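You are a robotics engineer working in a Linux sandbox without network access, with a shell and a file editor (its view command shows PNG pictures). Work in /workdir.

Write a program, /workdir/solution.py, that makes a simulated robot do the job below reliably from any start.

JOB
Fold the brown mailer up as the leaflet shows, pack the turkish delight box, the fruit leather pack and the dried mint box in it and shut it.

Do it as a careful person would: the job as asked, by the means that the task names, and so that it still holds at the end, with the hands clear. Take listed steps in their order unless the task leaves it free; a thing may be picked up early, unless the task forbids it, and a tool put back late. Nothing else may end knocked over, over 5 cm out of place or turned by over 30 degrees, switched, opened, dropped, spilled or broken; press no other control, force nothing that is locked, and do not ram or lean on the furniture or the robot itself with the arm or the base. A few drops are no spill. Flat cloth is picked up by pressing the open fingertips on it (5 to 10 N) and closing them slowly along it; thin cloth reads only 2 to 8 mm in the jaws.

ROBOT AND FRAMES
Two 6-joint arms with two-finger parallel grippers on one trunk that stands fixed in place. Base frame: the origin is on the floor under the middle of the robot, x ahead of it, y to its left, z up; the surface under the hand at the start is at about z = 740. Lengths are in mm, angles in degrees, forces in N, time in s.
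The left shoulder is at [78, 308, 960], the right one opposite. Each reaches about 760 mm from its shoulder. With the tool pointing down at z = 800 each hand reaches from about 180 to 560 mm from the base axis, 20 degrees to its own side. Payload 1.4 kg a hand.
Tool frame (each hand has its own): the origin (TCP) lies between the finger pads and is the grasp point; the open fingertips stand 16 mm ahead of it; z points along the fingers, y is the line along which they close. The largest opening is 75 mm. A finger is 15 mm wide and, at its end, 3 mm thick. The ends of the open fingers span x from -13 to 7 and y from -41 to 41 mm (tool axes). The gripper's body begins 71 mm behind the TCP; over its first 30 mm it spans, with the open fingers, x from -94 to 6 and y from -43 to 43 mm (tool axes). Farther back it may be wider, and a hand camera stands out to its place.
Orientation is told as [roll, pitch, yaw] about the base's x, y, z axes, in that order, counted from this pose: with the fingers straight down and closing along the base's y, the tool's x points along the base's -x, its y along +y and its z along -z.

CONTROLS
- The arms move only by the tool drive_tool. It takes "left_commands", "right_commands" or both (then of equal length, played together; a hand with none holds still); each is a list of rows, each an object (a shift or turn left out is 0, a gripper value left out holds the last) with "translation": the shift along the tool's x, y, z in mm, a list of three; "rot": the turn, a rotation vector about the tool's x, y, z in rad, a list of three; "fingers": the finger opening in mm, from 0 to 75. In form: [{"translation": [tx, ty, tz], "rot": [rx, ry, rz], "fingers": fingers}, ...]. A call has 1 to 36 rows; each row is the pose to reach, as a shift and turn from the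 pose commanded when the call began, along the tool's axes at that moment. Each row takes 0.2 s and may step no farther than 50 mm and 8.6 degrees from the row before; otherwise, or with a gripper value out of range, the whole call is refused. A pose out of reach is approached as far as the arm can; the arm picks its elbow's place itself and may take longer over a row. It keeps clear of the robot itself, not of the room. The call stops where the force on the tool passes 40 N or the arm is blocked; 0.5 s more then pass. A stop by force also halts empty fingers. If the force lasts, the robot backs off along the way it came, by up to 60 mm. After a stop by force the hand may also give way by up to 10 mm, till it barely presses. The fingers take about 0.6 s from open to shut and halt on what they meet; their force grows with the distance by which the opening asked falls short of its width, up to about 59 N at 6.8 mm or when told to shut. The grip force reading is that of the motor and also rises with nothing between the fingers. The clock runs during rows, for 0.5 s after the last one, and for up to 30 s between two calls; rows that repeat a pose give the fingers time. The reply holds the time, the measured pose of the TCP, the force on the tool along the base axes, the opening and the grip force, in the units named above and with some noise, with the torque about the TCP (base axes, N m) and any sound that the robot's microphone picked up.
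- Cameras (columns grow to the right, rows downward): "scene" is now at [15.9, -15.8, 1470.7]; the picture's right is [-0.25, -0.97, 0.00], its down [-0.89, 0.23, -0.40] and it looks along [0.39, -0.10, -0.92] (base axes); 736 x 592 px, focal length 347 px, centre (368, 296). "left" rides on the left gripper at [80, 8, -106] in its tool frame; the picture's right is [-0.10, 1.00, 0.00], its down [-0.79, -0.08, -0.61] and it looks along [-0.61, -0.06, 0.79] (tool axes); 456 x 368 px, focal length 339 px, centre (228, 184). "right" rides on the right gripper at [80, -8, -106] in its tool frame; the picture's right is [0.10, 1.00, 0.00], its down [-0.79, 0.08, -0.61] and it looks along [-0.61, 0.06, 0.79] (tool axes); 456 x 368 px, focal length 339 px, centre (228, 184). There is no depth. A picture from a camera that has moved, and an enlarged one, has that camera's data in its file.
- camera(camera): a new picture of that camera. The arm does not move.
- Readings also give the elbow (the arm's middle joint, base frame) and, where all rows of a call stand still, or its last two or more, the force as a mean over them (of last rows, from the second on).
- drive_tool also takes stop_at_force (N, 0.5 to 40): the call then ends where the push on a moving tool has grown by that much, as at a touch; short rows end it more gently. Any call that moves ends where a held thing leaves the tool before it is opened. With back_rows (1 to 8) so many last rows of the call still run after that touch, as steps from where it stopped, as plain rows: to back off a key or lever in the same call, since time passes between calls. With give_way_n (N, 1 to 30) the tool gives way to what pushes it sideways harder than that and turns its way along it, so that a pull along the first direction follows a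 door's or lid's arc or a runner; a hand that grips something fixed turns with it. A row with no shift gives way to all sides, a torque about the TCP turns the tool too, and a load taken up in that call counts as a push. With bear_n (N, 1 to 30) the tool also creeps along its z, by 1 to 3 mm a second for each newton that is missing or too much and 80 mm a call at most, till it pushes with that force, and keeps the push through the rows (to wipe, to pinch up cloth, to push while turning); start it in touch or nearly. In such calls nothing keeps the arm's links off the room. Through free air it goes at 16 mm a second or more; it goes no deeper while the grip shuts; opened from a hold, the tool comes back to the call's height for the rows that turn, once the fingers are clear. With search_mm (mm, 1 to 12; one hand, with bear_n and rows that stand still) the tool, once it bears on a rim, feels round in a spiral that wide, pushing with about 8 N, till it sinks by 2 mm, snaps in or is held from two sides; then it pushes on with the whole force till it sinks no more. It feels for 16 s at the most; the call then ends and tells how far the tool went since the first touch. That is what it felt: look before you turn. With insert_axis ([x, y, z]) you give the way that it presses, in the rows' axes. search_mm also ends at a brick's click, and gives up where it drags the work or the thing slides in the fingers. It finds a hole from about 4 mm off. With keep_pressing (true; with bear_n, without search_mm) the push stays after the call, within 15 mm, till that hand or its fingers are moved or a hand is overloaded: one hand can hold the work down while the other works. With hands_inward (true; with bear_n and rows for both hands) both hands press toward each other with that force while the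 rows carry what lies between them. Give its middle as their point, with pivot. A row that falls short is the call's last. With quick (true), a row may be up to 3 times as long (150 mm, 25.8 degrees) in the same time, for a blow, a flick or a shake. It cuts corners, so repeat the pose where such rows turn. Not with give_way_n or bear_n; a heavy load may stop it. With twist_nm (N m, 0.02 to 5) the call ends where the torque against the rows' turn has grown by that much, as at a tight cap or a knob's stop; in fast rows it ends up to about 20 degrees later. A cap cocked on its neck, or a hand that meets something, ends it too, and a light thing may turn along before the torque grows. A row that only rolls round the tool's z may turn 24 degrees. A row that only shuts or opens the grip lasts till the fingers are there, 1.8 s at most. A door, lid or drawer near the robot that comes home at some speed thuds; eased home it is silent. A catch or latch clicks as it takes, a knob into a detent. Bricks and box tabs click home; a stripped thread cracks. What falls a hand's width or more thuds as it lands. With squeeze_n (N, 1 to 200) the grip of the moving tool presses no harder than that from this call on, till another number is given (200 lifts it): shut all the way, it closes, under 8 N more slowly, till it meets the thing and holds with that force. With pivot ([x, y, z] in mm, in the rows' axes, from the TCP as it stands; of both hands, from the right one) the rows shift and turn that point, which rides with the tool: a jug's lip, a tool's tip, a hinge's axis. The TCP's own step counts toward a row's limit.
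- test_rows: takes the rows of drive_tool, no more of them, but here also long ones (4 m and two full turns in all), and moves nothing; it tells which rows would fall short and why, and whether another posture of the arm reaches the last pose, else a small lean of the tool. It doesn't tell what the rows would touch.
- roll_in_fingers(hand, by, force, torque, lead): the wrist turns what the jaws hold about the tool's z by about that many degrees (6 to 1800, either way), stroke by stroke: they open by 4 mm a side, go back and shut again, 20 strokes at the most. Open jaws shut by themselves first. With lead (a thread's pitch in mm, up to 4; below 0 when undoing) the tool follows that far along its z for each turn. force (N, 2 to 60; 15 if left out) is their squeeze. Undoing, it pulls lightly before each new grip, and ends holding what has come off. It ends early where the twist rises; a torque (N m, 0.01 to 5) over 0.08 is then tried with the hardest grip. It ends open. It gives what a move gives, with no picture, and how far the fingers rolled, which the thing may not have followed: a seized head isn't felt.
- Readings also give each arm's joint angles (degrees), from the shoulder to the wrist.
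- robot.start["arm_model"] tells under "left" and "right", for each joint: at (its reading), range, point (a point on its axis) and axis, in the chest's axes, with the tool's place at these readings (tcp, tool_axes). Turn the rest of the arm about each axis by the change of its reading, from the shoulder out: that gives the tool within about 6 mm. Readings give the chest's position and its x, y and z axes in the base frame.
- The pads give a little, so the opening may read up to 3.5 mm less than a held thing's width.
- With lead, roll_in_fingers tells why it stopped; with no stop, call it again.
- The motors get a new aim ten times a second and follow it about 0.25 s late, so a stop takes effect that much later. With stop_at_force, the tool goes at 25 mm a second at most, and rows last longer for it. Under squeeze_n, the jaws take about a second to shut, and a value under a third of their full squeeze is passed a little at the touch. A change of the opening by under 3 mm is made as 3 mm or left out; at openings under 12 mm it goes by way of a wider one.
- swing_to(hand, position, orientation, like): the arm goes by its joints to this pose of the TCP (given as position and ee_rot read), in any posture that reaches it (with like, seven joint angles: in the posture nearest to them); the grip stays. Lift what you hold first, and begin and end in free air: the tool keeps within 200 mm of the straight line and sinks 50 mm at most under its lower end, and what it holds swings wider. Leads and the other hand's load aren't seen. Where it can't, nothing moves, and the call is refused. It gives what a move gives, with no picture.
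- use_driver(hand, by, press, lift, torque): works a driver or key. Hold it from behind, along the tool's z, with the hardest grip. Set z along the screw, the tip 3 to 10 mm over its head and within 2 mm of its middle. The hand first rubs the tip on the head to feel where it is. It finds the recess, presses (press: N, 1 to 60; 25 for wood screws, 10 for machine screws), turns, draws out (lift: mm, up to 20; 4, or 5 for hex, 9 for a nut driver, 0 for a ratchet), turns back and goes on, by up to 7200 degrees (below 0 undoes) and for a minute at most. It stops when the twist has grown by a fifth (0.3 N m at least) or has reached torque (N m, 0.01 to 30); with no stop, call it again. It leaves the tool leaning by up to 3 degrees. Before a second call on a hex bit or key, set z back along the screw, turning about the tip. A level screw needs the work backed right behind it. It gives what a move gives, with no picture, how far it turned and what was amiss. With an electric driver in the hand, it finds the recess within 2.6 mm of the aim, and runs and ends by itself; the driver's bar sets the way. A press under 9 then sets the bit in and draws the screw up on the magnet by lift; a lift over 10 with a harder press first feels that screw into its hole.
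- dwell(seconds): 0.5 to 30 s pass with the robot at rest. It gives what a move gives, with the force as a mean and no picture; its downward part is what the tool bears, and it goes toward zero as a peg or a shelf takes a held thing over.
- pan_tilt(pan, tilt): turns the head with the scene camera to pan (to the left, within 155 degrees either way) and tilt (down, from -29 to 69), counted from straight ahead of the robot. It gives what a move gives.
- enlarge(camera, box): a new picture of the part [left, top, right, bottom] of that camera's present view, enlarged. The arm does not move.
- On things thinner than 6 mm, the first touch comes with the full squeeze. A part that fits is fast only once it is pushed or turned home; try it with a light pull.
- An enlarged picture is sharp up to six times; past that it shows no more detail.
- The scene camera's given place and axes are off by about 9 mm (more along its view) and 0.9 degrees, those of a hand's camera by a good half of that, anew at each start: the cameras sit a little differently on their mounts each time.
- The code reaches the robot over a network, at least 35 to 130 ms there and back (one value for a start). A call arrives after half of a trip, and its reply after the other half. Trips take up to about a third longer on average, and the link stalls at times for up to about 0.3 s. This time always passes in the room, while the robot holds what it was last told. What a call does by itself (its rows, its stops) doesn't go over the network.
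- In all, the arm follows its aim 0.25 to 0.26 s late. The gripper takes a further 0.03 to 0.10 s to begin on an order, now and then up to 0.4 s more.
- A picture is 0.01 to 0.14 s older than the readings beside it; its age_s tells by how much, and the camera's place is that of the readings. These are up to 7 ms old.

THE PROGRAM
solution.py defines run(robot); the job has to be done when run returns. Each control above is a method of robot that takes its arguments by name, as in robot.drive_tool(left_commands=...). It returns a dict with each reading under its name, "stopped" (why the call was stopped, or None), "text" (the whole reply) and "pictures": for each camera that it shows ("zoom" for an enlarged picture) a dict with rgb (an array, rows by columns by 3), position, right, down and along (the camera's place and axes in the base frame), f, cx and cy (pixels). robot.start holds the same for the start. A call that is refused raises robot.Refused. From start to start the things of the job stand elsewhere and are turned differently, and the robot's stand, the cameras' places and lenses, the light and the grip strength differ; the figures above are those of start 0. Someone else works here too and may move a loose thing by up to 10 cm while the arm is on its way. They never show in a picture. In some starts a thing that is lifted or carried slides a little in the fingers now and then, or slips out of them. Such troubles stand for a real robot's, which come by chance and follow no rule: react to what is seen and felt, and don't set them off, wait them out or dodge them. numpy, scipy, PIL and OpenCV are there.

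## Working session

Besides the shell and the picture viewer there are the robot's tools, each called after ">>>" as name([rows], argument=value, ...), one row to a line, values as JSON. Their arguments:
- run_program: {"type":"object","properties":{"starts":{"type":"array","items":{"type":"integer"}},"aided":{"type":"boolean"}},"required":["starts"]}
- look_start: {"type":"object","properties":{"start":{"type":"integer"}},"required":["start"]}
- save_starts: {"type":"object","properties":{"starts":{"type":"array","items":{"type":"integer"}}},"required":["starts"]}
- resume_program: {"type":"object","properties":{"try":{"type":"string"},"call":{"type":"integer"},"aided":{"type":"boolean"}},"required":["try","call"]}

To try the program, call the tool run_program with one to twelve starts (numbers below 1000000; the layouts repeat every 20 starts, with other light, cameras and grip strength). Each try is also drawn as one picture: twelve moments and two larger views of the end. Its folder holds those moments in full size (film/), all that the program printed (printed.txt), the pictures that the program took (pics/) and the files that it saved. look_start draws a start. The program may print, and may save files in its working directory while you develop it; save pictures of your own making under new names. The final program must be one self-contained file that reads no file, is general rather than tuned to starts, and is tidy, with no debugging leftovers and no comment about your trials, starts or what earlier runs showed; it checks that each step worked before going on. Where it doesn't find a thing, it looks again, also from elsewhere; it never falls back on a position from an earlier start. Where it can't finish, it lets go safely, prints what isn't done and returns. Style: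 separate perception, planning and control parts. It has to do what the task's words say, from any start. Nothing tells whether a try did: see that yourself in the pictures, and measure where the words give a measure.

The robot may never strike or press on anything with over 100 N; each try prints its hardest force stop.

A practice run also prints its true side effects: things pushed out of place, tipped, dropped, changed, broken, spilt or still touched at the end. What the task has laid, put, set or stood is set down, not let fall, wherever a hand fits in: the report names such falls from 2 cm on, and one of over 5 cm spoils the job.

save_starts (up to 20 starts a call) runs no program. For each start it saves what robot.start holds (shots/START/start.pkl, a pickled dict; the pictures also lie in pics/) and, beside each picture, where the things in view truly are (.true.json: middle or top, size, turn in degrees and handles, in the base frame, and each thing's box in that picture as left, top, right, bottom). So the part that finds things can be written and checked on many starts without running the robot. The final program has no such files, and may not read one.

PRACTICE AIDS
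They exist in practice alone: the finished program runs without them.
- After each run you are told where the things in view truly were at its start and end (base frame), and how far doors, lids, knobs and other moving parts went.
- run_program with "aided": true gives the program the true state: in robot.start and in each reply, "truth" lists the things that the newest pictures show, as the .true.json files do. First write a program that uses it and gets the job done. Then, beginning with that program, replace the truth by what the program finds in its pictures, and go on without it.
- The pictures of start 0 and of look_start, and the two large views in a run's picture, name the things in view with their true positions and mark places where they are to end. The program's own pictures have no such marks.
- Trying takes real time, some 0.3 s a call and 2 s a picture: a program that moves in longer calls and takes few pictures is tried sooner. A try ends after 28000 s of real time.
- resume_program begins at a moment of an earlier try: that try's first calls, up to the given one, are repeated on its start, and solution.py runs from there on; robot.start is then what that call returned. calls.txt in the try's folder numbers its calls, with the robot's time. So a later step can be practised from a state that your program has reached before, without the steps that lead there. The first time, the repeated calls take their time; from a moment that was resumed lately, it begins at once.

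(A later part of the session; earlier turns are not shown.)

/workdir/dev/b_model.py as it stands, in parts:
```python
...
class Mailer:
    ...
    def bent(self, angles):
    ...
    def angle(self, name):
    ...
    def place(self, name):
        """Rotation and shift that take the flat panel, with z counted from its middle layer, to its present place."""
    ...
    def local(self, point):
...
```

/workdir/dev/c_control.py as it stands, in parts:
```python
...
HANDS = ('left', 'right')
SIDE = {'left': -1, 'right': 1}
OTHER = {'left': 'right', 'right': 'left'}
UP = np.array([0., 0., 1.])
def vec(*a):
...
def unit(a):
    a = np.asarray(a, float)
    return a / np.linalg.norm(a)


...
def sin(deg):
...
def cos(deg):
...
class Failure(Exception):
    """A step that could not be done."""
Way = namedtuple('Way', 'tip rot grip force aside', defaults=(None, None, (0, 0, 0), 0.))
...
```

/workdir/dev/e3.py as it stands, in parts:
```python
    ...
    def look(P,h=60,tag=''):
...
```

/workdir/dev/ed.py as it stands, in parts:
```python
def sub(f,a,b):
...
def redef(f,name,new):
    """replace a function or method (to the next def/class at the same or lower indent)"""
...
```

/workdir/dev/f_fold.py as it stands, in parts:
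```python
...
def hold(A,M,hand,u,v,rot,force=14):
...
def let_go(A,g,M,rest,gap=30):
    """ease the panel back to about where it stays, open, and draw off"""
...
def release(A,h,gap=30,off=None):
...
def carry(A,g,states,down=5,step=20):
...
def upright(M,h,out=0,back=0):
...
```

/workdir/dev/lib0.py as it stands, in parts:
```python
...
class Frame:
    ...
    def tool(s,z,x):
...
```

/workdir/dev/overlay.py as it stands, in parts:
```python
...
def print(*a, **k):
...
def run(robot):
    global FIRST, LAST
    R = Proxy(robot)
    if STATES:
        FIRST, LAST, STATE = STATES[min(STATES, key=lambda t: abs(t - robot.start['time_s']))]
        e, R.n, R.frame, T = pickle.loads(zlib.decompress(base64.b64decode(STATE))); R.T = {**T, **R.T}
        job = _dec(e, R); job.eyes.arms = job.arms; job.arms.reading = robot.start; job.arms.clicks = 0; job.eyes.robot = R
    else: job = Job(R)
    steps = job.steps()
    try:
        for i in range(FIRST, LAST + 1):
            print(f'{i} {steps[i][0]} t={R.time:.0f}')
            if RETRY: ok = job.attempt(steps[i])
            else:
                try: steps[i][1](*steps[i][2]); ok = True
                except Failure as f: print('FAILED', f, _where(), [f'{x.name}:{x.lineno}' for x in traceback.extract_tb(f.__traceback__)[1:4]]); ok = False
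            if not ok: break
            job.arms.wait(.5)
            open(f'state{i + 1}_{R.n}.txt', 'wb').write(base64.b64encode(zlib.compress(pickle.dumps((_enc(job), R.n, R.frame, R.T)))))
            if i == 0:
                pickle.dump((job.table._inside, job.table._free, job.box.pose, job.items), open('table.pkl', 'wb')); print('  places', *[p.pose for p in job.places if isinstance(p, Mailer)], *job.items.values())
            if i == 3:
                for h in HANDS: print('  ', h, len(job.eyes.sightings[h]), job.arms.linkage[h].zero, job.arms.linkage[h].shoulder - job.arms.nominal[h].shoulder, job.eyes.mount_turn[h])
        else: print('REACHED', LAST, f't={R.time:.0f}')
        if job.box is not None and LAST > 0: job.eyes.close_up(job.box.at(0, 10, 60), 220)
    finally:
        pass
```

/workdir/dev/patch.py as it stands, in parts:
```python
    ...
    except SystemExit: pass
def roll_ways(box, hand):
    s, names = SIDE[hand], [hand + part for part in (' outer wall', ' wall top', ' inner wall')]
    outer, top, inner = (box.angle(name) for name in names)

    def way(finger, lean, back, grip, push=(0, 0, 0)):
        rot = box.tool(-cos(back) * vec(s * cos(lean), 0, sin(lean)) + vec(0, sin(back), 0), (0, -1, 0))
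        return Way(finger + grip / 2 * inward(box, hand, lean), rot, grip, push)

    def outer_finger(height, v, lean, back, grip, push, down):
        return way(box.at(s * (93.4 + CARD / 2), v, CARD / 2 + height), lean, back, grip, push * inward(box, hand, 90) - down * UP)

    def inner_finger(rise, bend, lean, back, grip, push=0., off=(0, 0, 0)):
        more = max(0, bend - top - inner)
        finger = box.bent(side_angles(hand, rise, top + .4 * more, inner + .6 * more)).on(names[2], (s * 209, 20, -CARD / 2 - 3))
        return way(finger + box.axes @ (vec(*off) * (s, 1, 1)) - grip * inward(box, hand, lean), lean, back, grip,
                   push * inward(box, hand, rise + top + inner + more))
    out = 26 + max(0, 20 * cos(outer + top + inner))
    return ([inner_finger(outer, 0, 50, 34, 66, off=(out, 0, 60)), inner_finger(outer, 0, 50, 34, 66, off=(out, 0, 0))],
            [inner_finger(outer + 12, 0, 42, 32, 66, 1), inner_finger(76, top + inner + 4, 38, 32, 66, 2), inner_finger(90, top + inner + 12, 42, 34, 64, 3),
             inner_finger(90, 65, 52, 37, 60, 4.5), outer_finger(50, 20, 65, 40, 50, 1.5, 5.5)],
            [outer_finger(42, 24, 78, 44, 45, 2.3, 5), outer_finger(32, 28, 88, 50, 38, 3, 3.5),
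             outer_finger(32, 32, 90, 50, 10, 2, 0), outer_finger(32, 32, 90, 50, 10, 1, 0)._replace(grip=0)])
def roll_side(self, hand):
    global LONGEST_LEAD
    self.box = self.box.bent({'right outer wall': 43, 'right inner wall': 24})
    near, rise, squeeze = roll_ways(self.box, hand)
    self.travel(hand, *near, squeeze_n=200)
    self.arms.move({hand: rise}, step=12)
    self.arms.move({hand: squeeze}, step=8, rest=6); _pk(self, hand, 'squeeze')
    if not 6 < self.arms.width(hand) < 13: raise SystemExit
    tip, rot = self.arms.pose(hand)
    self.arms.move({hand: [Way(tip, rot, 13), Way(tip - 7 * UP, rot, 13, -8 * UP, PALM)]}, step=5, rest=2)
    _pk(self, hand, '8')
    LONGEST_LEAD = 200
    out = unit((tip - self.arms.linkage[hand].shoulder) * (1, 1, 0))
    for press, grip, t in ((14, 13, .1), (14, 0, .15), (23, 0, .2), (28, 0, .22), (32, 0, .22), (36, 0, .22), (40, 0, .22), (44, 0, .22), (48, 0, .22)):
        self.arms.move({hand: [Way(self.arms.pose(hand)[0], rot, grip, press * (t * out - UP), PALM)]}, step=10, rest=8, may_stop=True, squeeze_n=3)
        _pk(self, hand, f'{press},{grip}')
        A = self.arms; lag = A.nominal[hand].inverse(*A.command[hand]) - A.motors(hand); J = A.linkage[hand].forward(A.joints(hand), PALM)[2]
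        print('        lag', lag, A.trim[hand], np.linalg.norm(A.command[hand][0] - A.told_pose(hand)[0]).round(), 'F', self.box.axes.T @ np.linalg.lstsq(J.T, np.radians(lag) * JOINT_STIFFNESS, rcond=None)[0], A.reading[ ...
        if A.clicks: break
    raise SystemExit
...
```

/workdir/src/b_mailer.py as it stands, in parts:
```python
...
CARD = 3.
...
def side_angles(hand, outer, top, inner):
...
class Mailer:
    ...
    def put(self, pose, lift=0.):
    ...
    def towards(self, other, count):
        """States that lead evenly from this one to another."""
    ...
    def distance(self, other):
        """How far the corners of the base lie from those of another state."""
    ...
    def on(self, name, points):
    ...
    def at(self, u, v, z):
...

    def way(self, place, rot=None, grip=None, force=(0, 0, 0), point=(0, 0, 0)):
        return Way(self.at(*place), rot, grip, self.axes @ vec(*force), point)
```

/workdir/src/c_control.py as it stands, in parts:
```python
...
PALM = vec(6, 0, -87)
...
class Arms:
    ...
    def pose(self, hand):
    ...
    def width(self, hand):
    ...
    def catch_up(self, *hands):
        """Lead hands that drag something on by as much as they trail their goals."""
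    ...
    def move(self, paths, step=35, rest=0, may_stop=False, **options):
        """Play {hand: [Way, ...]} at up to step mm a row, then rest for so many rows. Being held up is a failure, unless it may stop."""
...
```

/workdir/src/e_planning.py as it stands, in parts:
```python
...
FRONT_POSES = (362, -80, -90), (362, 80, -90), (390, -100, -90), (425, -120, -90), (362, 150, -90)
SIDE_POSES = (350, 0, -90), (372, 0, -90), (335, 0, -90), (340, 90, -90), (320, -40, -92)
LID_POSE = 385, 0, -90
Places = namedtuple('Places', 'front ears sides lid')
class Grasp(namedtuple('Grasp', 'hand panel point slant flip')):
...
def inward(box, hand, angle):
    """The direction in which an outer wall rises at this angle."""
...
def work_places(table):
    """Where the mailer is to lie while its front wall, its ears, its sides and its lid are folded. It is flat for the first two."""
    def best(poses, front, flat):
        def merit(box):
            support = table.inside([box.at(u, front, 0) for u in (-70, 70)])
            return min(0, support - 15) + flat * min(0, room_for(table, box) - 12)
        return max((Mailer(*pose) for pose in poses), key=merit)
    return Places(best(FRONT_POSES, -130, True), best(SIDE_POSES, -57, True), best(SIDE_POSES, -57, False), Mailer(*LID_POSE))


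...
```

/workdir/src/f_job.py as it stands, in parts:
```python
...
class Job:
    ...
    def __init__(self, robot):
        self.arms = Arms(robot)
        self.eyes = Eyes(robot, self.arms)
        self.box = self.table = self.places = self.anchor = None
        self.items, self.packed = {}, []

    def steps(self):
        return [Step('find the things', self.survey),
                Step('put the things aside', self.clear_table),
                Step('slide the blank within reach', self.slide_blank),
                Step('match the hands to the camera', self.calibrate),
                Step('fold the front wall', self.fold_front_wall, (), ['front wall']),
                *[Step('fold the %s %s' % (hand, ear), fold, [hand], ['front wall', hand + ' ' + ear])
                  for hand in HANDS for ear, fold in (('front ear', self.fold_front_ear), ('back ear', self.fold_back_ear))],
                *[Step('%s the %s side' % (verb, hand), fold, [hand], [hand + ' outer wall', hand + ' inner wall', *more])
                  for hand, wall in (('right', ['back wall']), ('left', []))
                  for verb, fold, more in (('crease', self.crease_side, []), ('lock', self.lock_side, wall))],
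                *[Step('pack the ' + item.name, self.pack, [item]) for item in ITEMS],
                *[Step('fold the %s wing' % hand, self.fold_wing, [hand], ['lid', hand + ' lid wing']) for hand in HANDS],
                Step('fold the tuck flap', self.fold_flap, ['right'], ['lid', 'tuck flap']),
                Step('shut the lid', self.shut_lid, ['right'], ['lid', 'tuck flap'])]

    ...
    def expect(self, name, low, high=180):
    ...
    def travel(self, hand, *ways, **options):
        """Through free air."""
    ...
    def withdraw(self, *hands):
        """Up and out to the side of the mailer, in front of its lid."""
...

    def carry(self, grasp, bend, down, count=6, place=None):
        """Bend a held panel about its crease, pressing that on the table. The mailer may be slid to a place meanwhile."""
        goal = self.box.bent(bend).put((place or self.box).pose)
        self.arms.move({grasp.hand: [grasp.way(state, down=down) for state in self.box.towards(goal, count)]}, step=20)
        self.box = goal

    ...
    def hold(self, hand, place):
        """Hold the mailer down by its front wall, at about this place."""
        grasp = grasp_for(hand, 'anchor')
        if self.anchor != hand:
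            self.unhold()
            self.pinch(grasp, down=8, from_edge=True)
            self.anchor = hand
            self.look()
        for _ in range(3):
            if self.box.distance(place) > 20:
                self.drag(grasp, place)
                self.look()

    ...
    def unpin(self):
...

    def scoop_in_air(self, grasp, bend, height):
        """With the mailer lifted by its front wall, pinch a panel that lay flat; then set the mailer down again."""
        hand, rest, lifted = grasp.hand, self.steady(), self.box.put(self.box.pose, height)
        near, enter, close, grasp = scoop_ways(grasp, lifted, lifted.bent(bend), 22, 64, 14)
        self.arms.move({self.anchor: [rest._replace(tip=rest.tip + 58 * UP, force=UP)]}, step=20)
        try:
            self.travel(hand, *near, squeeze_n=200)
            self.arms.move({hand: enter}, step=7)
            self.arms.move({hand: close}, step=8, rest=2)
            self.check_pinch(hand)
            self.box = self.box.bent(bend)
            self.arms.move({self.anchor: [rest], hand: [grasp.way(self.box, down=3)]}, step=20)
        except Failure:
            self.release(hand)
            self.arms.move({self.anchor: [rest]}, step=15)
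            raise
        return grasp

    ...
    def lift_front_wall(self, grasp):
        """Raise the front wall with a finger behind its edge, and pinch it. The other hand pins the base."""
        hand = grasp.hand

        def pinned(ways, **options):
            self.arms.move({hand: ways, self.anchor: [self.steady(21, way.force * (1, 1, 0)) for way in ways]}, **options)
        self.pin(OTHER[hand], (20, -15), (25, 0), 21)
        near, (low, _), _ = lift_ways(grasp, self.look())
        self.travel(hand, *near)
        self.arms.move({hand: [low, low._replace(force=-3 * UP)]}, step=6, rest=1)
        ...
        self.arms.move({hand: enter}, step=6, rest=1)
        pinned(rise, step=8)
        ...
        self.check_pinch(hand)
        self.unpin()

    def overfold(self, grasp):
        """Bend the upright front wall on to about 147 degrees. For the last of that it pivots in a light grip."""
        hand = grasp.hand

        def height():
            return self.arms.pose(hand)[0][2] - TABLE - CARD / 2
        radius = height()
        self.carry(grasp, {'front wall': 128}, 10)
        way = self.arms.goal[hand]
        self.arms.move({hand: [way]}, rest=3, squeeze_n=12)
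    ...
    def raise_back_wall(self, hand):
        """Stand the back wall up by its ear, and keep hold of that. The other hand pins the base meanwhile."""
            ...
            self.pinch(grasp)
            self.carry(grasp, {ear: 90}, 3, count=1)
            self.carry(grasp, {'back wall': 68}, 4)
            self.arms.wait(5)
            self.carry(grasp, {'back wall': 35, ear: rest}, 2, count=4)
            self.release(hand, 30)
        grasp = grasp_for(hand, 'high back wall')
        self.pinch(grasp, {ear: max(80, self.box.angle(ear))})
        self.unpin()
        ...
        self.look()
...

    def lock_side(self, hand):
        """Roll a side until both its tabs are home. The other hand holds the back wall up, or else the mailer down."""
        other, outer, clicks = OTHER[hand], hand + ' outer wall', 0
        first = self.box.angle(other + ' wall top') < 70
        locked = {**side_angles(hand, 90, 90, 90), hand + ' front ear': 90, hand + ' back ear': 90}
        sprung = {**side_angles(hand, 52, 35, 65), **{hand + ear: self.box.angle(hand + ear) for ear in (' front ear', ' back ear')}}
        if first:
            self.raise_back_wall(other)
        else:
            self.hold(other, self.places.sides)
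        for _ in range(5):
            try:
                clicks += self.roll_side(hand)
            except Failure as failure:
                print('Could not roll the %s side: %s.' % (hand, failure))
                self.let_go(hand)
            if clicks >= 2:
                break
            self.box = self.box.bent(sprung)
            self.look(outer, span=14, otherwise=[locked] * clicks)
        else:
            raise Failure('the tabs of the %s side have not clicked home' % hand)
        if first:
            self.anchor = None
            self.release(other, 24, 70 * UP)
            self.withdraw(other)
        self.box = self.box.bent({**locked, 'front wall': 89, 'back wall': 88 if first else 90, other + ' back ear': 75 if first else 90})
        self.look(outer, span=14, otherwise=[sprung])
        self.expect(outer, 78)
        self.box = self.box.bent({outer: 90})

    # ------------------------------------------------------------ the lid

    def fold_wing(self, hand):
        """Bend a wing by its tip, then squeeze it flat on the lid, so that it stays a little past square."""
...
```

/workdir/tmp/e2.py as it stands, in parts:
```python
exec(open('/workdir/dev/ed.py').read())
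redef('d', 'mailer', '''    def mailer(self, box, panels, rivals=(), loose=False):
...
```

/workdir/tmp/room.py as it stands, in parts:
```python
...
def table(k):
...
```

```bash
cd /workdir; rm -f dev/patch.py; cp -r src tmp/src_0345; cat > tmp/e1.py <<'EOF'
exec(open('/workdir/dev/ed.py').read())
redef('e','roll_ways','''def roll_ways(box, hand):
    """To stand a creased side up and roll its inner wall down: ways to come near, to raise it, and to squeeze it.

    The inner finger leads the inner wall from below; the outer finger takes the outer wall over once that stands."""
    s, names = SIDE[hand], [hand + part for part in (' outer wall', ' wall top', ' inner wall')]
    outer, top, inner = (box.angle(name) for name in names)

    def way(finger, lean, back, grip, force):
        rot = box.tool(-cos(back) * vec(s * cos(lean), 0, sin(lean)) + vec(0, sin(back), 0), (0, -1, 0))
        return Way(finger + grip / 2 * inward(box, hand, lean), rot, grip, force)

    def outer_finger(height, v, lean, back, grip, push, down):
        return way(box.at(s * (93.4 + CARD / 2), v, CARD / 2 + height), lean, back, grip, push * inward(box, hand, 90) - down * UP)

    def inner_finger(rise, bend, lean, back, grip, push=0., out=0., above=0.):
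        more = max(0, bend - top - inner)
        finger = box.bent(side_angles(hand, rise, top + .4 * more, inner + .6 * more)).on(names[2], (s * 209, 20, -CARD / 2 - 3))
        return way(finger + box.axes @ vec(s * out, 0, above) - grip * inward(box, hand, lean), lean, back, grip,
                   push * inward(box, hand, rise + top + inner + more))
    clear = 26 + max(0, 20 * cos(outer + top + inner))
    return ([inner_finger(outer, 0, 50, 34, 66, out=clear, above=above) for above in (60, 0)],
            [inner_finger(outer + 12, 0, 42, 32, 66, 1), inner_finger(76, top + inner + 4, 38, 32, 66, 2),
             inner_finger(90, top + inner + 12, 42, 34, 64, 3), inner_finger(90, 65, 52, 37, 60, 4.5), outer_finger(50, 20, 65, 40, 50, 1.5, 5.5)],
            [outer_finger(42, 24, 78, 44, 45, 2.3, 5), outer_finger(32, 28, 88, 50, 38, 3, 3.5),
             outer_finger(32, 32, 90, 50, 10, 2, 0), outer_finger(32, 32, 90, 50, 10, 1, 0)._replace(grip=0)])


def palm_way(linkage, tip, rot, grip, press):
    """The palm pressing down, and a little away from the shoulder, which is the way that the arm is stiffest."""
    return Way(tip, rot, grip, press * (.27 * unit((tip - linkage.shoulder) * (1, 1, 0)) - UP), PALM)
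''')
sub('e','''SIDE_POSES = (350, 0, -90), (372, 0, -90), (335, 0, -90), (340, 90, -90), (320, -40, -92)
''','''EAR_POSES = (355, 0, -90), (372, 0, -90), (335, 0, -90), (340, 90, -90), (320, -40, -92)
SIDE_POSES = (364, 0, -90), (376, 0, -90)
''')
sub('e','best(SIDE_POSES, -57, True), best(SIDE','best(EAR_POSES, -57, True), best(SIDE')
sub('b','''    def way(self, place,''','''    def ride(self, way, other):
        """The way of a hand that goes along with the mailer to the place of another state."""
        rot = other.axes @ self.axes.T
        return way._replace(tip=other.at(*self.local(way.tip)), rot=rot @ way.rot)

    def way(self, place,''')
sub('j','''    def scoop_in_air(''','''    def tow(self, place):
        """Slide the mailer to a place with both hands, as they hold it."""
        for _ in range(3):
            if self.box.distance(place) > 14:
                route = self.box.towards(self.box.put(place.pose), 4)
                self.arms.move({hand: [self.box.ride(self.arms.goal[hand], state) for state in route] for hand in HANDS}, step=10, rest=2)
                self.box = route[-1]
                self.look()

    def scoop_in_air(''')
sub('j','''        self.unpin()
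        self.anchor = hand
        self.carry(grasp, {ear: 90}, 3, count=1)
        if self.box.distance(self.places.sides) > 20:
            self.carry(grasp, {'back wall': 66}, 3, count=3)
            self.carry(grasp, {'back wall': 76}, 1, place=self.places.sides)
            self.arms.catch_up(hand)
            self.look()
        self.carry(grasp, {'back wall': 86}, 6)
        self.look()
''','''        self.carry(grasp, {ear: 90}, 3, count=1)
        self.carry(grasp, {'back wall': 66}, 3, count=3)
        self.tow(self.places.sides)
        self.unpin()
        self.anchor = hand
        self.carry(grasp, {'back wall': 86}, 6, count=3)
''')
sub('j','''    def carry(self, grasp, bend, down, count=6, place=None):
        """Bend a held panel about its crease, pressing that on the table. The mailer may be slid to a place meanwhile."""
        goal = self.box.bent(bend).put((place or self.box).pose)''','''    def carry(self, grasp, bend, down, count=6):
        """Bend a held panel about its crease, pressing that on the table."""
        goal = self.box.bent(bend)''')
sub('j','''            if self.box.distance(place) > 20:
                self.drag''','''            if self.box.distance(place) > 16:
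                self.drag''')
redef('j','roll_side','''    def roll_side(self, hand, clicks):
        """Roll a creased side over the ears, and press it down ever harder until so many clicks have been heard in all."""
        linkage = self.arms.linkage[hand]
        near, rise, squeeze = roll_ways(self.box, hand)
        self.travel(hand, *near, squeeze_n=200)
        self.arms.move({hand: rise}, step=12)
        self.arms.move({hand: squeeze}, step=8, rest=8)
        if 6 < self.arms.width(hand) < 13:
            tip, rot = self.arms.pose(hand)
            self.arms.move({hand: [Way(tip, rot, 13), Way(tip - 7 * UP, rot, 13, -8 * UP, PALM)]}, step=5, rest=2)
            for press, grip in ((14, 13), (14, 0), (23, 0), (29, 0), (34, 0), (39, 0)):
                self.arms.move({hand: [palm_way(linkage, self.arms.pose(hand)[0], rot, grip, press)]}, step=10, rest=8, may_stop=True, squeeze_n=3)
                if self.arms.clicks >= clicks and press > 14:
                    break
            self.arms.move({hand: [palm_way(linkage, *self.arms.pose(hand), 0, 0)]}, step=30, may_stop=True)
        self.release(hand, max(24, self.arms.width(hand) + 14), 55 * UP)
        self.arms.move({hand: [self.box.way((SIDE[hand] * 100, 0, 115), upright(self.box, hand, 15, 25))]})
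        self.withdraw(hand)
''')
redef('j','lock_side','''    def lock_side(self, hand):
        """Roll a side until both its tabs have clicked home. The other hand holds the back wall up, or else the mailer down."""
        other, outer = OTHER[hand], hand + ' outer wall'
        first = self.box.angle(other + ' wall top') < 70
        locked = {**side_angles(hand, 90, 90, 90), hand + ' front ear': 90, hand + ' back ear': 90}
        sprung = {**side_angles(hand, 52, 35, 65), **{hand + ear: self.box.angle(hand + ear) for ear in (' front ear', ' back ear')}}
        clicks = self.clicks_when_locked.setdefault(hand, self.arms.clicks + 2)
        if self.box.angle(hand + ' wall top') < 20:
            self.box = self.box.bent(side_angles(hand, 46, 5, 28))
        if self.arms.clicks < clicks:
            (self.raise_back_wall if first else self.hold_at_sides)(other)
        for _ in range(5):
            if self.arms.clicks >= clicks:
                break
            self.look(outer, span=16, otherwise=[locked] * (self.arms.clicks == clicks - 1))
            try:
                self.roll_side(hand, clicks)
            except Failure as failure:
                print('Could not roll the %s side: %s.' % (hand, failure))
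                self.let_go(hand)
            self.box = self.box.bent(sprung)
        if self.arms.clicks < clicks:
            raise Failure('the tabs of the %s side have not clicked home' % hand)
        if first and self.anchor:
            self.anchor = None
            self.release(other, 24, 70 * UP)
            self.withdraw(other)
        self.box = self.box.bent({**locked, 'front wall': 89, 'back wall': 88 if first else 90, other + ' back ear': 75 if first else 90})
        self.look(outer, span=14, otherwise=[sprung])
        if self.box.angle(outer) < 78:
            del self.clicks_when_locked[hand]
        self.expect(outer, 78)
        self.box = self.box.bent({outer: 90})
''')
sub('j','''        if self.arms.clicks < clicks:
            (self.raise_back_wall if first else self.hold_at_sides)(other)
''','''        if self.arms.clicks < clicks:
            if first:
                self.raise_back_wall(other)
            else:
                self.hold(other, self.places.sides)
''')
sub('j','''        self.items, self.packed = {}, []''','''        self.items, self.packed, self.clicks_when_locked = {}, [], {}''')
sub('a','''    a = np.asarray(a, float)
    return a / np.linalg.norm(a)''','''    a = np.asarray(a, float)
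    return a / max(np.linalg.norm(a), 1e-9)''')
sub('o','job.arms.clicks = 0; ','job.arms.clicks = 0; job.clicks_when_locked = {}; ')
EOF
python3 tmp/e1.py; ./mk.sh; sed -n 1,200p src/d_perception.py
```

```text
# ================================================================ perception

Item = namedtuple('Item', 'name size tint')             # the tint is counted from that of the table
ITEMS = (Item('turkish delight box', vec(100, 52, 22), vec(.28, -.26)),
         Item('fruit leather pack', vec(85, 48, 18), vec(.38, .58)),
         Item('dried mint box', vec(70, 45, 18), vec(-.35, .15)))
CELL = 4.
GRID = np.stack(np.meshgrid(np.arange(60, 900, CELL), np.arange(-660, 660, CELL), indexing='ij'), -1)
FINGER_END = vec(4.8, 0, -.3)                           # what a hand camera sees of the fingers, from the tip
FINGER_SPAN = 78.


def block(item, pose, floor=TABLE):
    """The corners of an item that lies at (x, y, yaw)."""
    corners = np.array([(x, y, z) for z in (0, 1) for x, y in ((-.5, -.5), (.5, -.5), (.5, .5), (-.5, .5))]) * item.size
    return corners @ turn(UP, pose[2]).T + (*pose[:2], floor)


def cells(points):
    """Columns and rows in a map of the table."""
    return ((np.asarray(points)[..., :2] - GRID[0, 0]) / CELL)[..., ::-1]


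def covered(outlines):
    """A map of the table in which these convex outlines are filled."""
    area = np.zeros(GRID.shape[:2], np.uint8)
    for outline in outlines:
        cv2.fillConvexPoly(area, cv2.convexHull(np.round(cells(outline)).astype(np.int32)), 1)
    return area > 0


def distance_to(area):
    """For each cell of a map, how far it lies from the area."""
    return cv2.distanceTransform((~area).astype(np.uint8), cv2.DIST_L2, 5) * CELL


def sample(image, pixels):
    pixels = np.asarray(pixels, np.float32)
    flat = pixels.reshape(-1, pixels.shape[-2], 2)
    found = cv2.remap(image, flat, None, cv2.INTER_LINEAR, borderMode=cv2.BORDER_REPLICATE)
    return found.reshape(pixels.shape[:-1] + image.shape[2:])


class View:
    """A picture and the camera that took it."""

    def __init__(self, picture):
        self.rgb = np.asarray(picture['rgb'], np.float32)
        self.place = np.array(picture['position'], float)
        self.axes = Rotation.from_matrix(np.column_stack([picture[k] for k in ('right', 'down', 'along')])).as_matrix()
        self.f, self.centre = picture['f'], vec(picture['cx'], picture['cy']) - .5
        self.light = np.log(self.rgb.mean(2) + 12)
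        smooth = np.log(cv2.GaussianBlur(self.rgb, (0, 0), 1.5) + 3)
        warmth, greenness = smooth[..., 0] - smooth[..., 2], smooth[..., 1] - (smooth[..., 0] + smooth[..., 2]) / 2
        tan = (warmth > .25) & (np.abs(greenness - .05) < .08) & (self.light > 4.5)
        if not tan.any():
            tan[:] = True
        dark = self.light < np.median(self.light[tan]) - .8
        grey = warmth < np.percentile(warmth[tan], 30) + np.where(dark, .15, -.22)
        colour, table = np.log(cv2.GaussianBlur(self.rgb, (0, 0), .8) + 8), tan & (self.light >= np.median(self.light[tan]))
        tint = -np.diff(colour, axis=2)
        self.tint = tint - np.median(tint[table], 0)
        self.lit = (colour - np.median(colour[table], 0)).max(2) > -.75
        self.robot = cv2.morphologyEx(grey.astype(np.uint8), cv2.MORPH_OPEN, np.ones((5, 5)))
        vivid = cv2.morphologyEx((self.lit & (np.linalg.norm(self.tint, axis=2) > .33)).astype(np.uint8), cv2.MORPH_OPEN, np.ones((3, 3)))
        hidden = self.robot | cv2.dilate(vivid, np.ones((1 + int(self.f / 60),) * 2))
        self.clear = cv2.distanceTransform(np.pad(1 - hidden, 1), cv2.DIST_L2, 3)[1:-1, 1:-1]
        self._blurred = {}

    def blurred(self, blur):
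        """The light and its slope, in which the soft borders of shadows count little, and the robot and coloured things not at all."""
        if blur not in self._blurred:
            light = cv2.GaussianBlur(self.light, (0, 0), blur)
            sharp = light - cv2.GaussianBlur(self.light, (0, 0), 2.5 * blur)
            slope = np.dstack([cv2.Sobel(sharp, cv2.CV_32F, 1, 0), cv2.Sobel(sharp, cv2.CV_32F, 0, 1)]) * (blur / 5)
            slope[self.clear < 2 * blur] = 0
            self._blurred[blur] = light, slope
        return self._blurred[blur]

    def moved(self, rot, shift, pivot=np.zeros(3)):
        """The same picture from a camera that is turned about a pivot and then shifted."""
        view = copy.copy(self)
        view.place, view.axes = rot @ (self.place - pivot) + pivot + shift, rot @ self.axes
        return view

    def project(self, points):
        local = (np.asarray(points) - self.place) @ self.axes
        return self.centre + self.f * local[..., :2] / np.maximum(local[..., 2:], 1)

    def ray(self, pixels):
        flat = (np.asarray(pixels, float) - self.centre) / self.f
        return np.concatenate([flat, np.ones_like(flat[..., :1])], -1) @ self.axes.T

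    def at_height(self, pixels, z):
        ray = self.ray(pixels)
        return self.place + ray * ((z - self.place[2]) / np.minimum(ray[..., 2:], -1e-3))

    def from_above(self, image):
        """An image of this view's size, laid out as a map of the table."""
        return sample(image, self.project(np.dstack([GRID, np.full(GRID.shape[:2], TABLE)])))


def find_item(view, item, floor=TABLE):
    """The (x, y, yaw) of an item, from the patch of its colour; None if it is not in view."""
    strength = view.tint @ item.tint / (item.tint @ item.tint)
    stray = np.abs(view.tint @ (item.tint[::-1] * [1, -1])) / (item.tint @ item.tint)
    sure, likely = (cv2.morphologyEx(((strength > .5) & (stray < limit) & view.lit).astype(np.uint8), cv2.MORPH_CLOSE, np.ones((5, 5)))
                    for limit in (.15 + .2 * strength, .3 + .5 * strength))
    _, labels, stats, _ = cv2.connectedComponentsWithStats(cv2.morphologyEx(sure, cv2.MORPH_OPEN, np.ones((3, 3))))
    evidence = np.where(likely, 1., np.where(view.robot, 0., -1.))
    sums = np.pad(evidence.cumsum(1), ((0, 0), (1, 0)))

    def overlap(pose):
        """Coloured less other pixels within the item's silhouette, and the size of that."""
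        hull = cv2.convexHull(view.project(block(item, pose, floor)).astype(np.float32))[:, 0]
        rows = np.arange(max(0, np.ceil(hull[:, 1].min())), min(len(sums) - 1, hull[:, 1].max())).astype(int)
        a, b = hull, np.roll(hull, -1, 0)
        share = (rows[:, None] - a[:, 1]) / (b[:, 1] - a[:, 1] + 1e-6)
        cuts = np.where((share >= -1e-3) & (share <= 1.001), a[:, 0] + share * (b[:, 0] - a[:, 0]), np.nan)
        ends = np.clip(np.column_stack([np.nanmin(cuts, 1), np.nanmax(cuts, 1)]) + .5, 0, sums.shape[1] - 1.001)
        whole, part = ends.astype(int), ends % 1
        totals = sums[rows[:, None], whole] * (1 - part) + sums[rows[:, None], whole + 1] * part
        return (totals[:, 1] - totals[:, 0]).sum(), cv2.contourArea(hull)
    best, found = .3, None
    for label in 1 + np.flatnonzero(stats[1:, cv2.CC_STAT_AREA] > 60):
        patch = view.at_height(np.argwhere(labels == label)[:, ::-1], floor + .7 * item.size[2])[:, :2]
        middle, extent, _ = cv2.minAreaRect(patch.astype(np.float32))
        if not 20 < max(extent) < 1.6 * item.size[0] or not 100 < middle[0] < 850 or abs(middle[1]) > 650:
            continue
        pose = max((vec(*middle, yaw) for yaw in range(0, 180, 15)), key=lambda p: overlap(p)[0])
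        for stride in (8, 8, 4, 4, 2, 2, 1, 1):
            pose = max((pose + stride * vec(*d) for d in itertools.product((0, -1, 1), repeat=3)), key=lambda p: overlap(p)[0])
        score, area = overlap(pose)
        if score / area > best:
            best, found = score / area, pose
    return found


def _rims(spacing=5):
    """Points along the cut edges and creases of the blank: panel, place, direction, outward direction, is a crease."""
    rims = []
    for index, (name, panel) in enumerate(PANELS.items()):
        children = [p for p in PANELS.values() if p.parent == name]
        for a, b in zip(panel.outline, np.roll(panel.outline, -1, 0)):
            out = cross(unit(b - a), UP)
            out *= np.sign(out @ (a - panel.outline.mean(0)))
            count = max(1, int(np.linalg.norm(b - a) / spacing))
            for point in a + np.outer(np.arange(.5, count) / count, b - a):
                if not any(inside(child.outline, point + out) > 0 for child in children):
                    rims.append((index, point, unit(b - a), out, out @ panel.out < -.999))
    return [np.array(column) for column in zip(*rims)]


RIM_PANEL, RIM_POINT, RIM_ALONG, RIM_OUT, RIM_CREASE = _rims()


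def find_blank(view):
    """Roughly where the flat blank lies: where the picture brightens outward all along its outline."""
    light = view.from_above(cv2.GaussianBlur(view.light, (0, 0), 1.5))
    slope = np.dstack([cv2.Sobel(light, cv2.CV_32F, 0, 1), cv2.Sobel(light, cv2.CV_32F, 1, 0)]) / 8
    slope *= ((view.from_above(view.clear) > 4) / (np.linalg.norm(slope, axis=2) + .02))[..., None]
    border = np.all([inside(panel.outline, RIM_POINT + 6 * RIM_OUT) < 0 for panel in PANELS.values()], 0)
    half, best = 80, (-np.inf,)
    slope = np.pad(cv2.GaussianBlur(slope, (0, 0), 1), ((half, half), (half, half), (0, 0)))
    for yaw in np.arange(-270, 90, 2.5):
        rot = turn(UP, yaw)[:2, :2]
        pattern = np.zeros((2 * half + 1, 2 * half + 1, 2), np.float32)
        pattern[tuple(np.round(RIM_POINT[border, :2] @ rot.T / CELL).astype(int).T + half)] = RIM_OUT[border, :2] @ rot.T
        score = cv2.matchTemplate(slope, pattern, cv2.TM_CCORR)
        best = max(best, (score.max(), *GRID[np.unravel_index(score.argmax(), score.shape)], yaw))
    return Mailer(*best[1:])


class Table:
    """The even surface round the things whose outlines are known: where it ends, and where something else stands on it."""

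    def __init__(self, view, known):
        colour = view.from_above(np.log(cv2.GaussianBlur(view.rgb, (0, 0), 1.2) + 12))
        slope = np.hypot(cv2.Sobel(colour, cv2.CV_32F, 1, 0), cv2.Sobel(colour, cv2.CV_32F, 0, 1)).max(2) / 8
        things = distance_to(covered(known)) < 18
        tint = view.from_above(view.tint)
        even = (slope < .025) & (np.abs(tint).max(2) < .2) & ~things
        _, labels = cv2.connectedComponents((distance_to(~even) > 6).astype(np.uint8), connectivity=4)
        parts = [labels == n for n in np.unique(labels[distance_to(things) < 30]) if n > 0]
        parts = [(np.percentile(colour[part].mean(1), 70), part) for part in parts
                 if np.count_nonzero(part) > 300 and np.abs(np.median(tint[part], 0)).max() < .07]
        if not parts:
            raise Failure('the table is not in view')
        area = np.any([part for light, part in parts if light > max(p[0] for p in parts) - .35], 0)
        self._inside = distance_to(~covered([GRID[area]])) + 6
        other = distance_to((distance_to(area) < 10) | things) > 24
        self._free = distance_to(other & (GRID[..., 0] > 480)) - 24

    def inside(self, points):
        """How far the points lie, at the least, inside the table's edge."""
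        return sample(self._inside, cells(points).reshape(-1, 2)).min()

    def free(self, points):
```

```bash
cd /workdir; cat > tmp/e2.py <<'EOF'
exec(open('/workdir/dev/ed.py').read())
sub('j','''        if self.box.angle(outer) < 78:
            del self.clicks_when_locked[hand]
''','')
sub('j','''        clicks = self.clicks_when_locked.setdefault(hand, self.arms.clicks + 2)
        if self.box.angle(hand + ' wall top') < 20:
            self.box = self.box.bent(side_angles(hand, 46, 5, 28))
''','''        creased = side_angles(hand, 46, 5, 28)
        clicks = self.clicks_when_locked.setdefault(hand, self.arms.clicks + 2)
        rolled = self.box.angle(hand + ' wall top') > 20
''')
sub('j','''            self.look(outer, span=16, otherwise=[locked] * (self.arms.clicks == clicks - 1))
''','''            self.box = self.box.bent(sprung if rolled else creased)
            self.look(outer, span=16, otherwise=[creased] * rolled + [locked] * (self.arms.clicks == clicks - 1))
''')
sub('j','''            self.box = self.box.bent(sprung)
        if self.arms.clicks < clicks:''','''            self.box, rolled = self.box.bent(sprung), True
        if self.arms.clicks < clicks:''')
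sub('j','''            self.box = self.box.bent(sprung if rolled else creased)
''','')
sub('j','''        rolled = self.box.angle(hand + ' wall top') > 20
''','''        rolled = self.box.angle(hand + ' wall top') > 20
        self.box = self.box.bent(sprung if rolled else creased)
''')
EOF
python3 tmp/e2.py; ./mk.sh; sed -n 200,520p src/d_perception.py | grep -n "def \|^class " ; sed -n '/^class Eyes/,$p' src/d_perception.py; cat tmp/pl.py | head -30; ls runs | tail -30
```

```text
1:    def free(self, points):
6:class Outline:
11:    def __init__(self, view, box, doubt=()):
28:        def card_depth(px):
43:    def pixels(self, view, box):
48:    def strength(self, view, pixels, blur, stretch=(0,)):
60:    def shares(self, pixels):
66:    def offsets(self, view, pixels, reach):
82:def agreement(view, box):
90:def linearised(scene, x, which, doubt=()):
98:def search(scene, x, spans, blur, doubt=()):
114:def polish(scene, x, prior, spread, reaches, doubt=()):
132:def fingertips(bright):
145:def locate_camera(view, box, span):
147:    def scene(x):
154:def follow(view, box, panels, span):
158:    def scene(x):
161:    def placed(doubt):
165:    def merit(x, doubt=()):
184:def support(view, box, doubt=()):
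193:class Eyes:
196:    def __init__(self, robot, arms):
207:    def turn_head(self, pan, tilt=66):
212:    def _from_head(self, picture):
216:    def close_up(self, middle, reach):
224:    def blank(self):
238:    def level_head(self, box):
242:        def scene(x):
252:    def mailer(self, box, panels, rivals=(), loose=False):
271:    def item(self, item):
283:    def _note_fingers(self, hand, view):
293:    def _hand_camera(self, hand, linkage, mount_turn, joints):
298:    def from_hand(self, hand):
305:    def sight_blank(self, hand, box):
312:        def misfit(x):
class Eyes:
    """The three cameras, put right by what they show of the flat blank and of the fingers."""

    def __init__(self, robot, arms):
        self.robot, self.arms = robot, arms
        self.head_turn, self.head_shift = np.zeros(3), np.zeros(3)
        self.mount_turn = {hand: np.zeros(3) for hand in HANDS}
        self.backdrop = {hand: 0. for hand in HANDS}
        self.sightings = {hand: [] for hand in HANDS}
        self.head, self.mount = None, {}
        for hand in HANDS:
            if hand in robot.start['pictures'] and arms.width(hand) > 72:
                self._note_fingers(hand, View(robot.start['pictures'][hand]))

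    def turn_head(self, pan, tilt=66):
        self.robot.pan_tilt(pan=pan, tilt=tilt)
        self.head = self._from_head(self.robot.camera(camera='scene')['pictures']['scene'])
        return self.head

    def _from_head(self, picture):
        view = View(picture)
        return view.moved(spin(self.head_turn), self.head_shift, view.place)

    def close_up(self, middle, reach):
        """An enlarged picture of what lies within reach of a place."""
        half = reach * self.head.f / np.linalg.norm(middle - self.head.place) * vec(1, .8)
        size = vec(*self.head.light.shape[::-1])
        centre = np.clip(self.head.project(middle), half, size - half)
        box = np.round([*(centre - half), *(centre + half)]).astype(int).tolist()
        return self._from_head(self.robot.enlarge(camera='scene', box=box)['pictures']['zoom'])

    def blank(self):
        """Find the flat blank anywhere on the table."""
        for pan, tilt in ((0, 66), (-30, 62), (30, 62), (0, 50)):
            box = find_blank(self.turn_head(pan, tilt))
            view = self.close_up(box.at(0, 85, 0), 330)
            box = follow(view, box, {}, 12)
            if agreement(view, box) > .22:
                break
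        else:
            raise Failure('the flat mailer is not in view')
        if tilt != 66:
            self.turn_head(0)
        return box

    def level_head(self, box):
        """Correct the head camera's tilt and height by the flat blank, whose size is known."""
        view = self.close_up(box.at(0, 85, 0), 300)

        def scene(x):
            return view.moved(spin((x[3], x[4], 0)), x[5] * UP, view.place), box.put(x[:3])
        prior = vec(*box.pose, 0, 0, 0)
        x = polish(scene, search(scene, prior, (15, 15, 4, 0, 0, 0), 3), prior, (50, 50, 10, .9, .9, 12), (12, 9, 6, 4, 3, 3))[0]
        if agreement(*scene(x)) < .25:
            raise Failure('the flat mailer is not seen clearly')
        self.head_turn, self.head_shift = self.head_turn + (x[3], x[4], 0), self.head_shift + x[5] * UP
        self.head = self.head.moved(spin((x[3], x[4], 0)), x[5] * UP, self.head.place)
        return scene(x)[1]

    def mailer(self, box, panels, rivals=(), loose=False):
        """The mailer as it is now, given how it is expected and how else it might be bent. If loose, it may have been moved far."""
        standing = box.angle('back wall') > 45
        for pan in (0, 0, -20, 20, 0):
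            if pan:
                self.turn_head(pan)
            view = self.close_up(box.at(0, 10, 90) if standing else box.at(0, 70, 0), 250 if standing else 300)
            if pan:
                self.turn_head(0)
            options = [follow(view, box.bent(bend), panels, span) for span in (20, 110)[:1 + loose] for bend in ({}, *rivals)]
            found = max(options, key=lambda option: support(view, option) * (1.1 if option is options[0] else 1))
            if agreement(view, found) < .28:
                loose = True
            elif found.distance(box) > 25:
                box, loose = box.put(found.pose), False
            else:
                return found
        raise Failure('the mailer is not seen clearly')

    def item(self, item):
        """Find an item on the table with the head camera."""
        for pan, tilt in ((0, 66), (35, 60), (-35, 60), (0, 45)):
            pose = find_item(self.turn_head(pan, tilt), item)
            if pose is not None:
                break
        if tilt != 66:
            self.turn_head(0)
        if pose is None:
            raise Failure('the %s is not in view' % item.name)
        return pose

    def _note_fingers(self, hand, view):
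        """Learn from the open fingers in a hand camera's picture how the camera sits on the hand."""
        self.backdrop[hand] = np.maximum(self.backdrop[hand], view.rgb[..., 0] - .5 * view.rgb[..., 2])
        tip, rot = self.arms.told_pose(hand)
        view = view.moved(rot.T, -tip, tip)
        rays = view.ray(fingertips(self.backdrop[hand]))
        depths = np.linalg.lstsq(np.column_stack([-rays[0], rays[1]]), vec(0, FINGER_SPAN, 0), rcond=None)[0]
        off = FINGER_END - view.place - depths @ rays / 2
        self.mount[hand] = view.place - FINGER_END + (off if np.linalg.norm(off) < 18 else 0), view.axes

    def _hand_camera(self, hand, linkage, mount_turn, joints):
        tip, rot, _ = linkage.forward(joints)
        place, axes = self.mount[hand]
        return tip + rot @ (FINGER_END + spin(mount_turn) @ place), rot @ spin(mount_turn) @ axes

    def from_hand(self, hand):
        """A picture from a hand whose fingers are wide open."""
        view = View(self.robot.camera(camera=hand)['pictures'][hand])
        self._note_fingers(hand, view)
        view.place, view.axes = self._hand_camera(hand, self.arms.linkage[hand], self.mount_turn[hand], self.arms.joints(hand))
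        return view

    def sight_blank(self, hand, box):
        """Add a sighting of the flat blank, and return the errors of the arm that explain all sightings best."""
        view, covariance = locate_camera(self.from_hand(hand), box, 8 if len(self.sightings[hand]) < 3 else 4)
        if agreement(view, box) > .26:
            weight = np.linalg.inv(np.linalg.cholesky(covariance + np.diag(np.repeat([.2, .9], 3) ** 2)))
            self.sightings[hand].append((self.arms.joints(hand), view.place, view.axes, weight))

        def misfit(x):
            parts, linkage = [x / np.repeat([3, 14, .4], [6, 3, 3]) / 2], Linkage(hand, x[:9])
            for joints, place, axes, weight in self.sightings[hand]:
                model_place, model_axes = self._hand_camera(hand, linkage, x[9:], joints)
                parts.append(weight @ np.r_[spin_of(axes.T @ model_axes), model_place - place] / 2)
            return np.concatenate(parts)
        x = least_squares(misfit, np.zeros(12), loss='soft_l1').x
        self.mount_turn[hand] = x[9:]
        return x[:9]
__name__='x'; exec(open('/workdir/tmp/room.py').read())
for k in sorted(TB): P=work_places(table(k)); print(k,*[tuple(p.pose[:2].astype(int).tolist()) for p in P[:3]],round(room_for(table(k),P[0])),round(room_for(table(k),P[1])),end=' | ')
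103_start0
105_start100
105_start101
105_start102
105_start103
105_start104
105_start105
105_start106
105_start107
105_start108
105_start109
106_start110
106_start111
106_start112
106_start113
106_start114
106_start115
106_start116
106_start117
106_start118
106_start119
106_start123
106_start124
107_start113
108_start113
109_start113
110_start113
111_start113
112_start113
113_start113
```

```bash
cd /workdir; cat tmp/room.py; python3 tmp/pl.py; echo; for s in 110 114 117; do echo == $s; cat runs/106_start$s/log.txt | cut -c1-220 | head -30; ls runs/106_start$s | head -20 | tr '\n' ' '; done; cat dev/load.py
```

```text
exec(open('/workdir/dev/load.py').read())
import re
TB={int(re.search(r'start(\d+)',f)[1])%20:(pickle.load(open(f,'rb')),f) for f in sorted(glob.glob('/workdir/runs/*/table.pkl'))}
def table(k):
    t=Table.__new__(Table); t._inside,t._free=TB[k][0][:2]; return t
def maps(boxes={}):
    ims=[]
    for k in sorted(TB):
        d=TB[k][1][:-9]; f=sorted(glob.glob(d+'pics/*scene.png'))[1]; p=json.load(open(f[:-3]+'json')); p=dict(p.get('camera',p) if isinstance(p.get('camera'),dict) else p); p['rgb']=cv2.imread(f)[:,:,::-1]
        v=View(p); tb=table(k); im=v.from_above(v.rgb); im[tb._inside<=6]*=vec(.4,.4,.9); im[tb._free<0]*=vec(1,.5,.5); im=cv2.resize(im.astype(np.uint8),None,fx=2,fy=2)
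        for b,c in zip(boxes.get(k,[]),((255,0,0),(0,0,255),(0,160,0))):
            for o in footprint(b): cv2.polylines(im,[np.round(2*cells(o)).astype(np.int32)],True,c,1)
        im=np.ascontiguousarray(im[::-1,::-1]); cv2.putText(im,str(k),(4,18),0,.6,(255,255,0),2); ims.append(im)
    return ims
if __name__=='__main__':
  for P in eval(sys.argv[1]):
    b=Mailer(*P); print(P,' '.join(f"{k}:{room_for(table(k),b):.0f}" for k in sorted(TB) if room_for(table(k),b)<40),'| edge',' '.join(f"{k}:{table(k).inside([b.at(u,-125,0) for u in (-70,70)]):.0f}/{table(k).inside([b.at(u,-57,0) for u in (-90,90)]):.0f}" for k in sorted(TB) if table(k).inside([b.at(u,-125,0) for u in (-70,70)])<15))
  tile(maps({k:[Mailer(350,0,-90)] for k in TB}),3)
0 (362, 80) (355, 0) (364, 0) 76 24 | 1 (425, -120) (355, 0) (364, 0) 71 162 | 2 (362, -80) (355, 0) (364, 0) 31 34 | 3 (362, -80) (355, 0) (364, 0) -24 -24 | 4 (362, 150) (320, -40) (364, 0) 10 10 | 5 (425, -120) (355, 0) (364, 0) 35 137 | 6 (390, -100) (355, 0) (364, 0) 66 113 | 7 (362, -80) (355, 0) (364, 0) 18 54 | 8 (390, -100) (355, 0) (364, 0) 31 74 | 9 (362, 150) (335, 0) (364, 0) 10 18 | 10 (425, -120) (372, 0) (376, 0) 35 79 | 11 (390, -100) (355, 0) (364, 0) 15 66 | 12 (362, 150) (340, 90) (364, 0) 47 20 | 13 (362, -80) (355, 0) (364, 0) 31 58 | 14 (362, 150) (340, 90) (364, 0) 9 -5 | 15 (362, 80) (335, 0) (364, 0) 67 23 | 16 (362, 80) (355, 0) (364, 0) 55 32 | 17 (425, -120) (355, 0) (364, 0) 21 78 | 18 (362, -80) (355, 0) (364, 0) 48 69 | 19 (362, 150) (320, -40) (364, 0) -21 9 | 
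== 110
0 find the things t=0
  head [-0.2  0.5  0. ] [ 0.   0.  -6.6] frame [  6.  -11.7   0.9] [ 301.  -126.7 -143.1]
  places [ 425. -120.  -90.] [372.   0. -90.] [372.   0. -90.] [385.   0. -90.] [693.4  25.4  87. ] [560.  226.4  78. ] [580.7 -44.3 145. ]
1 put the things aside t=11
Could not put the things aside: there is no room to put the dried mint box aside.
Could not put the things aside: there is no room to put the dried mint box aside.
Could not put the things aside: there is no room to put the dried mint box aside.
Could not put the things aside: there is no room to put the dried mint box aside.
calls.txt film.png log.txt printed.txt solution.py state1_12.txt table.pkl == 114
0 find the things t=0
  head [ 0.1 -0.2  0. ] [ 0.   0.  -1.2] frame [-2.9 -2.6 -0.1] [ 278.1  -54.6 -116.1]
  places [362. 150. -90.] [340.  90. -90.] [350.   0. -90.] [385.   0. -90.] [480.7 285.7 173. ] [479.8 101.9   0. ] [211.3 180.3  62. ]
1 put the things aside t=11
   SHORT 19 pull_nearer:1489<take:1459 left  row 21 (row 21: the arm would meet the robot's body; short by 7.0 mm and 3.0 degrees)
   SHORT 22 pull_nearer:1490<take:1459 left  row 2 (row 2: the arm would meet the robot's body; short by 6.0 mm and 0.0 degrees)
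   SHORT 24 pull_nearer:1490<take:1459 left  row 1 (row 1: the arm would meet the robot's body; short by 15.0 mm and 0.0 degrees)
   SHORT 26 pull_nearer:1490<take:1459 left  row 1 (row 1: the arm would meet the robot's body; short by 24.0 mm and 0.0 degrees)
   SHORT 28 pull_nearer:1490<take:1459 left  row 1 (row 1: the arm would meet the robot's body; short by 36.0 mm and 0.0 degrees)
   SHORT 30 pull_nearer:1490<take:1459 left  row 1 (row 1: the arm would meet the robot's body; short by 37.0 mm and 1.0 degrees)
   SHORT 32 pull_nearer:1490<take:1459 left  row 1 (row 1: the arm would meet the robot's body; short by 36.0 mm and 1.0 degrees)
Could not put the things aside: left hand out of reach, approached as far as the arm can: row 1 (row 1: the arm would meet the robot's body; short by 36.0 mm and 1.0 degrees).
   SHORT 45 pull_nearer:1490<take:1459 left  row 2 (row 2: the arm would meet the robot's body; short by 5.0 mm and 0.0 degrees)
   SHORT 47 pull_nearer:1490<take:1459 left  row 1 (row 1: the arm would meet the robot's body; short by 16.0 mm and 1.0 degrees)
   SHORT 49 pull_nearer:1490<take:1459 left  row 1 (row 1: the arm would meet the robot's body; short by 25.0 mm and 1.0 degrees)
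   SHORT 51 pull_nearer:1490<take:1459 left  row 1 (row 1: the arm would meet the robot's body; short by 35.0 mm and 1.0 degrees)
   SHORT 53 pull_nearer:1490<take:1459 left  row 1 (row 1: the arm would meet the robot's body; short by 37.0 mm and 2.0 degrees)
   SHORT 55 pull_nearer:1490<take:1459 left  row 1 (row 1: the arm would meet the robot's body; short by 39.0 mm and 2.0 degrees)
Could not put the things aside: left hand out of reach, approached as far as the arm can: row 1 (row 1: the arm would meet the robot's body; short by 39.0 mm and 2.0 degrees).
   SHORT 67 pull_nearer:1489<take:1459 left  row 22 (row 22: the arm would meet the robot's body; short by 3.0 mm and 1.0 degrees)
   SHORT 70 pull_nearer:1490<take:1459 left  row 2 (row 2: the arm would meet the robot's body; short by 4.0 mm and 0.0 degrees)
   SHORT 72 pull_nearer:1490<take:1459 left  row 1 (row 1: the arm would meet the robot's body; short by 13.0 mm and 0.0 degrees)
   SHORT 74 pull_nearer:1490<take:1459 left  row 1 (row 1: the arm would meet the robot's body; short by 23.0 mm and 0.0 degrees)
   SHORT 76 pull_nearer:1490<take:1459 left  row 1 (row 1: the arm would meet the robot's body; short by 33.0 mm and 0.0 degrees)
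   SHORT 78 pull_nearer:1490<take:1459 left  row 1 (row 1: the arm would meet the robot's body; short by 34.0 mm and 1.0 degrees)
   SHORT 80 pull_nearer:1490<take:1459 left  row 1 (row 1: the arm would meet the robot's body; short by 38.0 mm and 1.0 degrees)
Could not put the things aside: left hand out of reach, approached as far as the arm can: row 1 (row 1: the arm would meet the robot's body; short by 38.0 mm and 1.0 degrees).
   SHORT 92 pull_nearer:1489<take:1459 left  row 21 (row 21: the arm would meet the robot's body; short by 8.0 mm and 3.0 degrees)
   SHORT 95 pull_nearer:1490<take:1459 left  row 2 (row 2: the arm would meet the robot's body; short by 5.0 mm and 0.0 degrees)
   SHORT 97 pull_nearer:1490<take:1459 left  row 1 (row 1: the arm would meet the robot's body; short by 16.0 mm and 0.0 degrees)
calls.txt film.png log.txt printed.txt solution.py state1_12.txt table.pkl == 117
0 find the things t=0
  head [-0.2  0.1  0. ] [ 0.   0.  -9.8] frame [-2.9 -3.2  0.2] [ 460.1 -189.2  -87.8]
  places [ 425. -120.  -90.] [372.   0. -90.] [372.   0. -90.] [385.   0. -90.] [620.3 181.8 165. ] [556.   35.8 113. ] [380.7 201.9   0. ]
1 put the things aside t=11
Could not put the things aside: the dried mint box cannot be taken.
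Could not put the things aside: the dried mint box cannot be taken.
Could not put the things aside: the dried mint box cannot be taken.
Could not put the things aside: the dried mint box cannot be taken.
calls.txt film.png log.txt printed.txt solution.py state1_12.txt table.pkl import glob,pickle,json,sys,time
for _f in sorted(glob.glob('/workdir/src/*.py')): exec(compile(open(_f).read(),_f,'exec'))
np.set_printoptions(precision=1, suppress=True, linewidth=200)
def tile(ims,cols,size=None,name='/workdir/tmp/a.png'):
    size=size or ims[0].shape[1::-1]
    ims=[cv2.resize(np.ascontiguousarray(i).astype(np.uint8),size,interpolation=cv2.INTER_AREA) for i in ims]; ims+=[ims[0]*0]*(-len(ims)%cols)
    cv2.imwrite(name,np.vstack([np.hstack(ims[i:i+cols]) for i in range(0,len(ims),cols)])[:,:,::-1])
def draw(view,box):
    im=view.rgb.astype(np.uint8).copy(); im[view.clear==0]//=2; o=Outline(view,box)
    for p,t,g in zip(o.pixels(view,box),o.on_table,o.groove): cv2.circle(im,(int(p[0]*8),int(p[1]*8)),10,(0,0,255) if g else (255,0,0) if t else (0,255,0),-1,cv2.LINE_AA,3)
    return im
def shot(k):
    return pickle.load(open(f'/workdir/shots/{k}/start.pkl','rb')),{t['name']:t for t in json.load(open(f'/workdir/shots/{k}/pics/000_scene.true.json'))['things']}
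```

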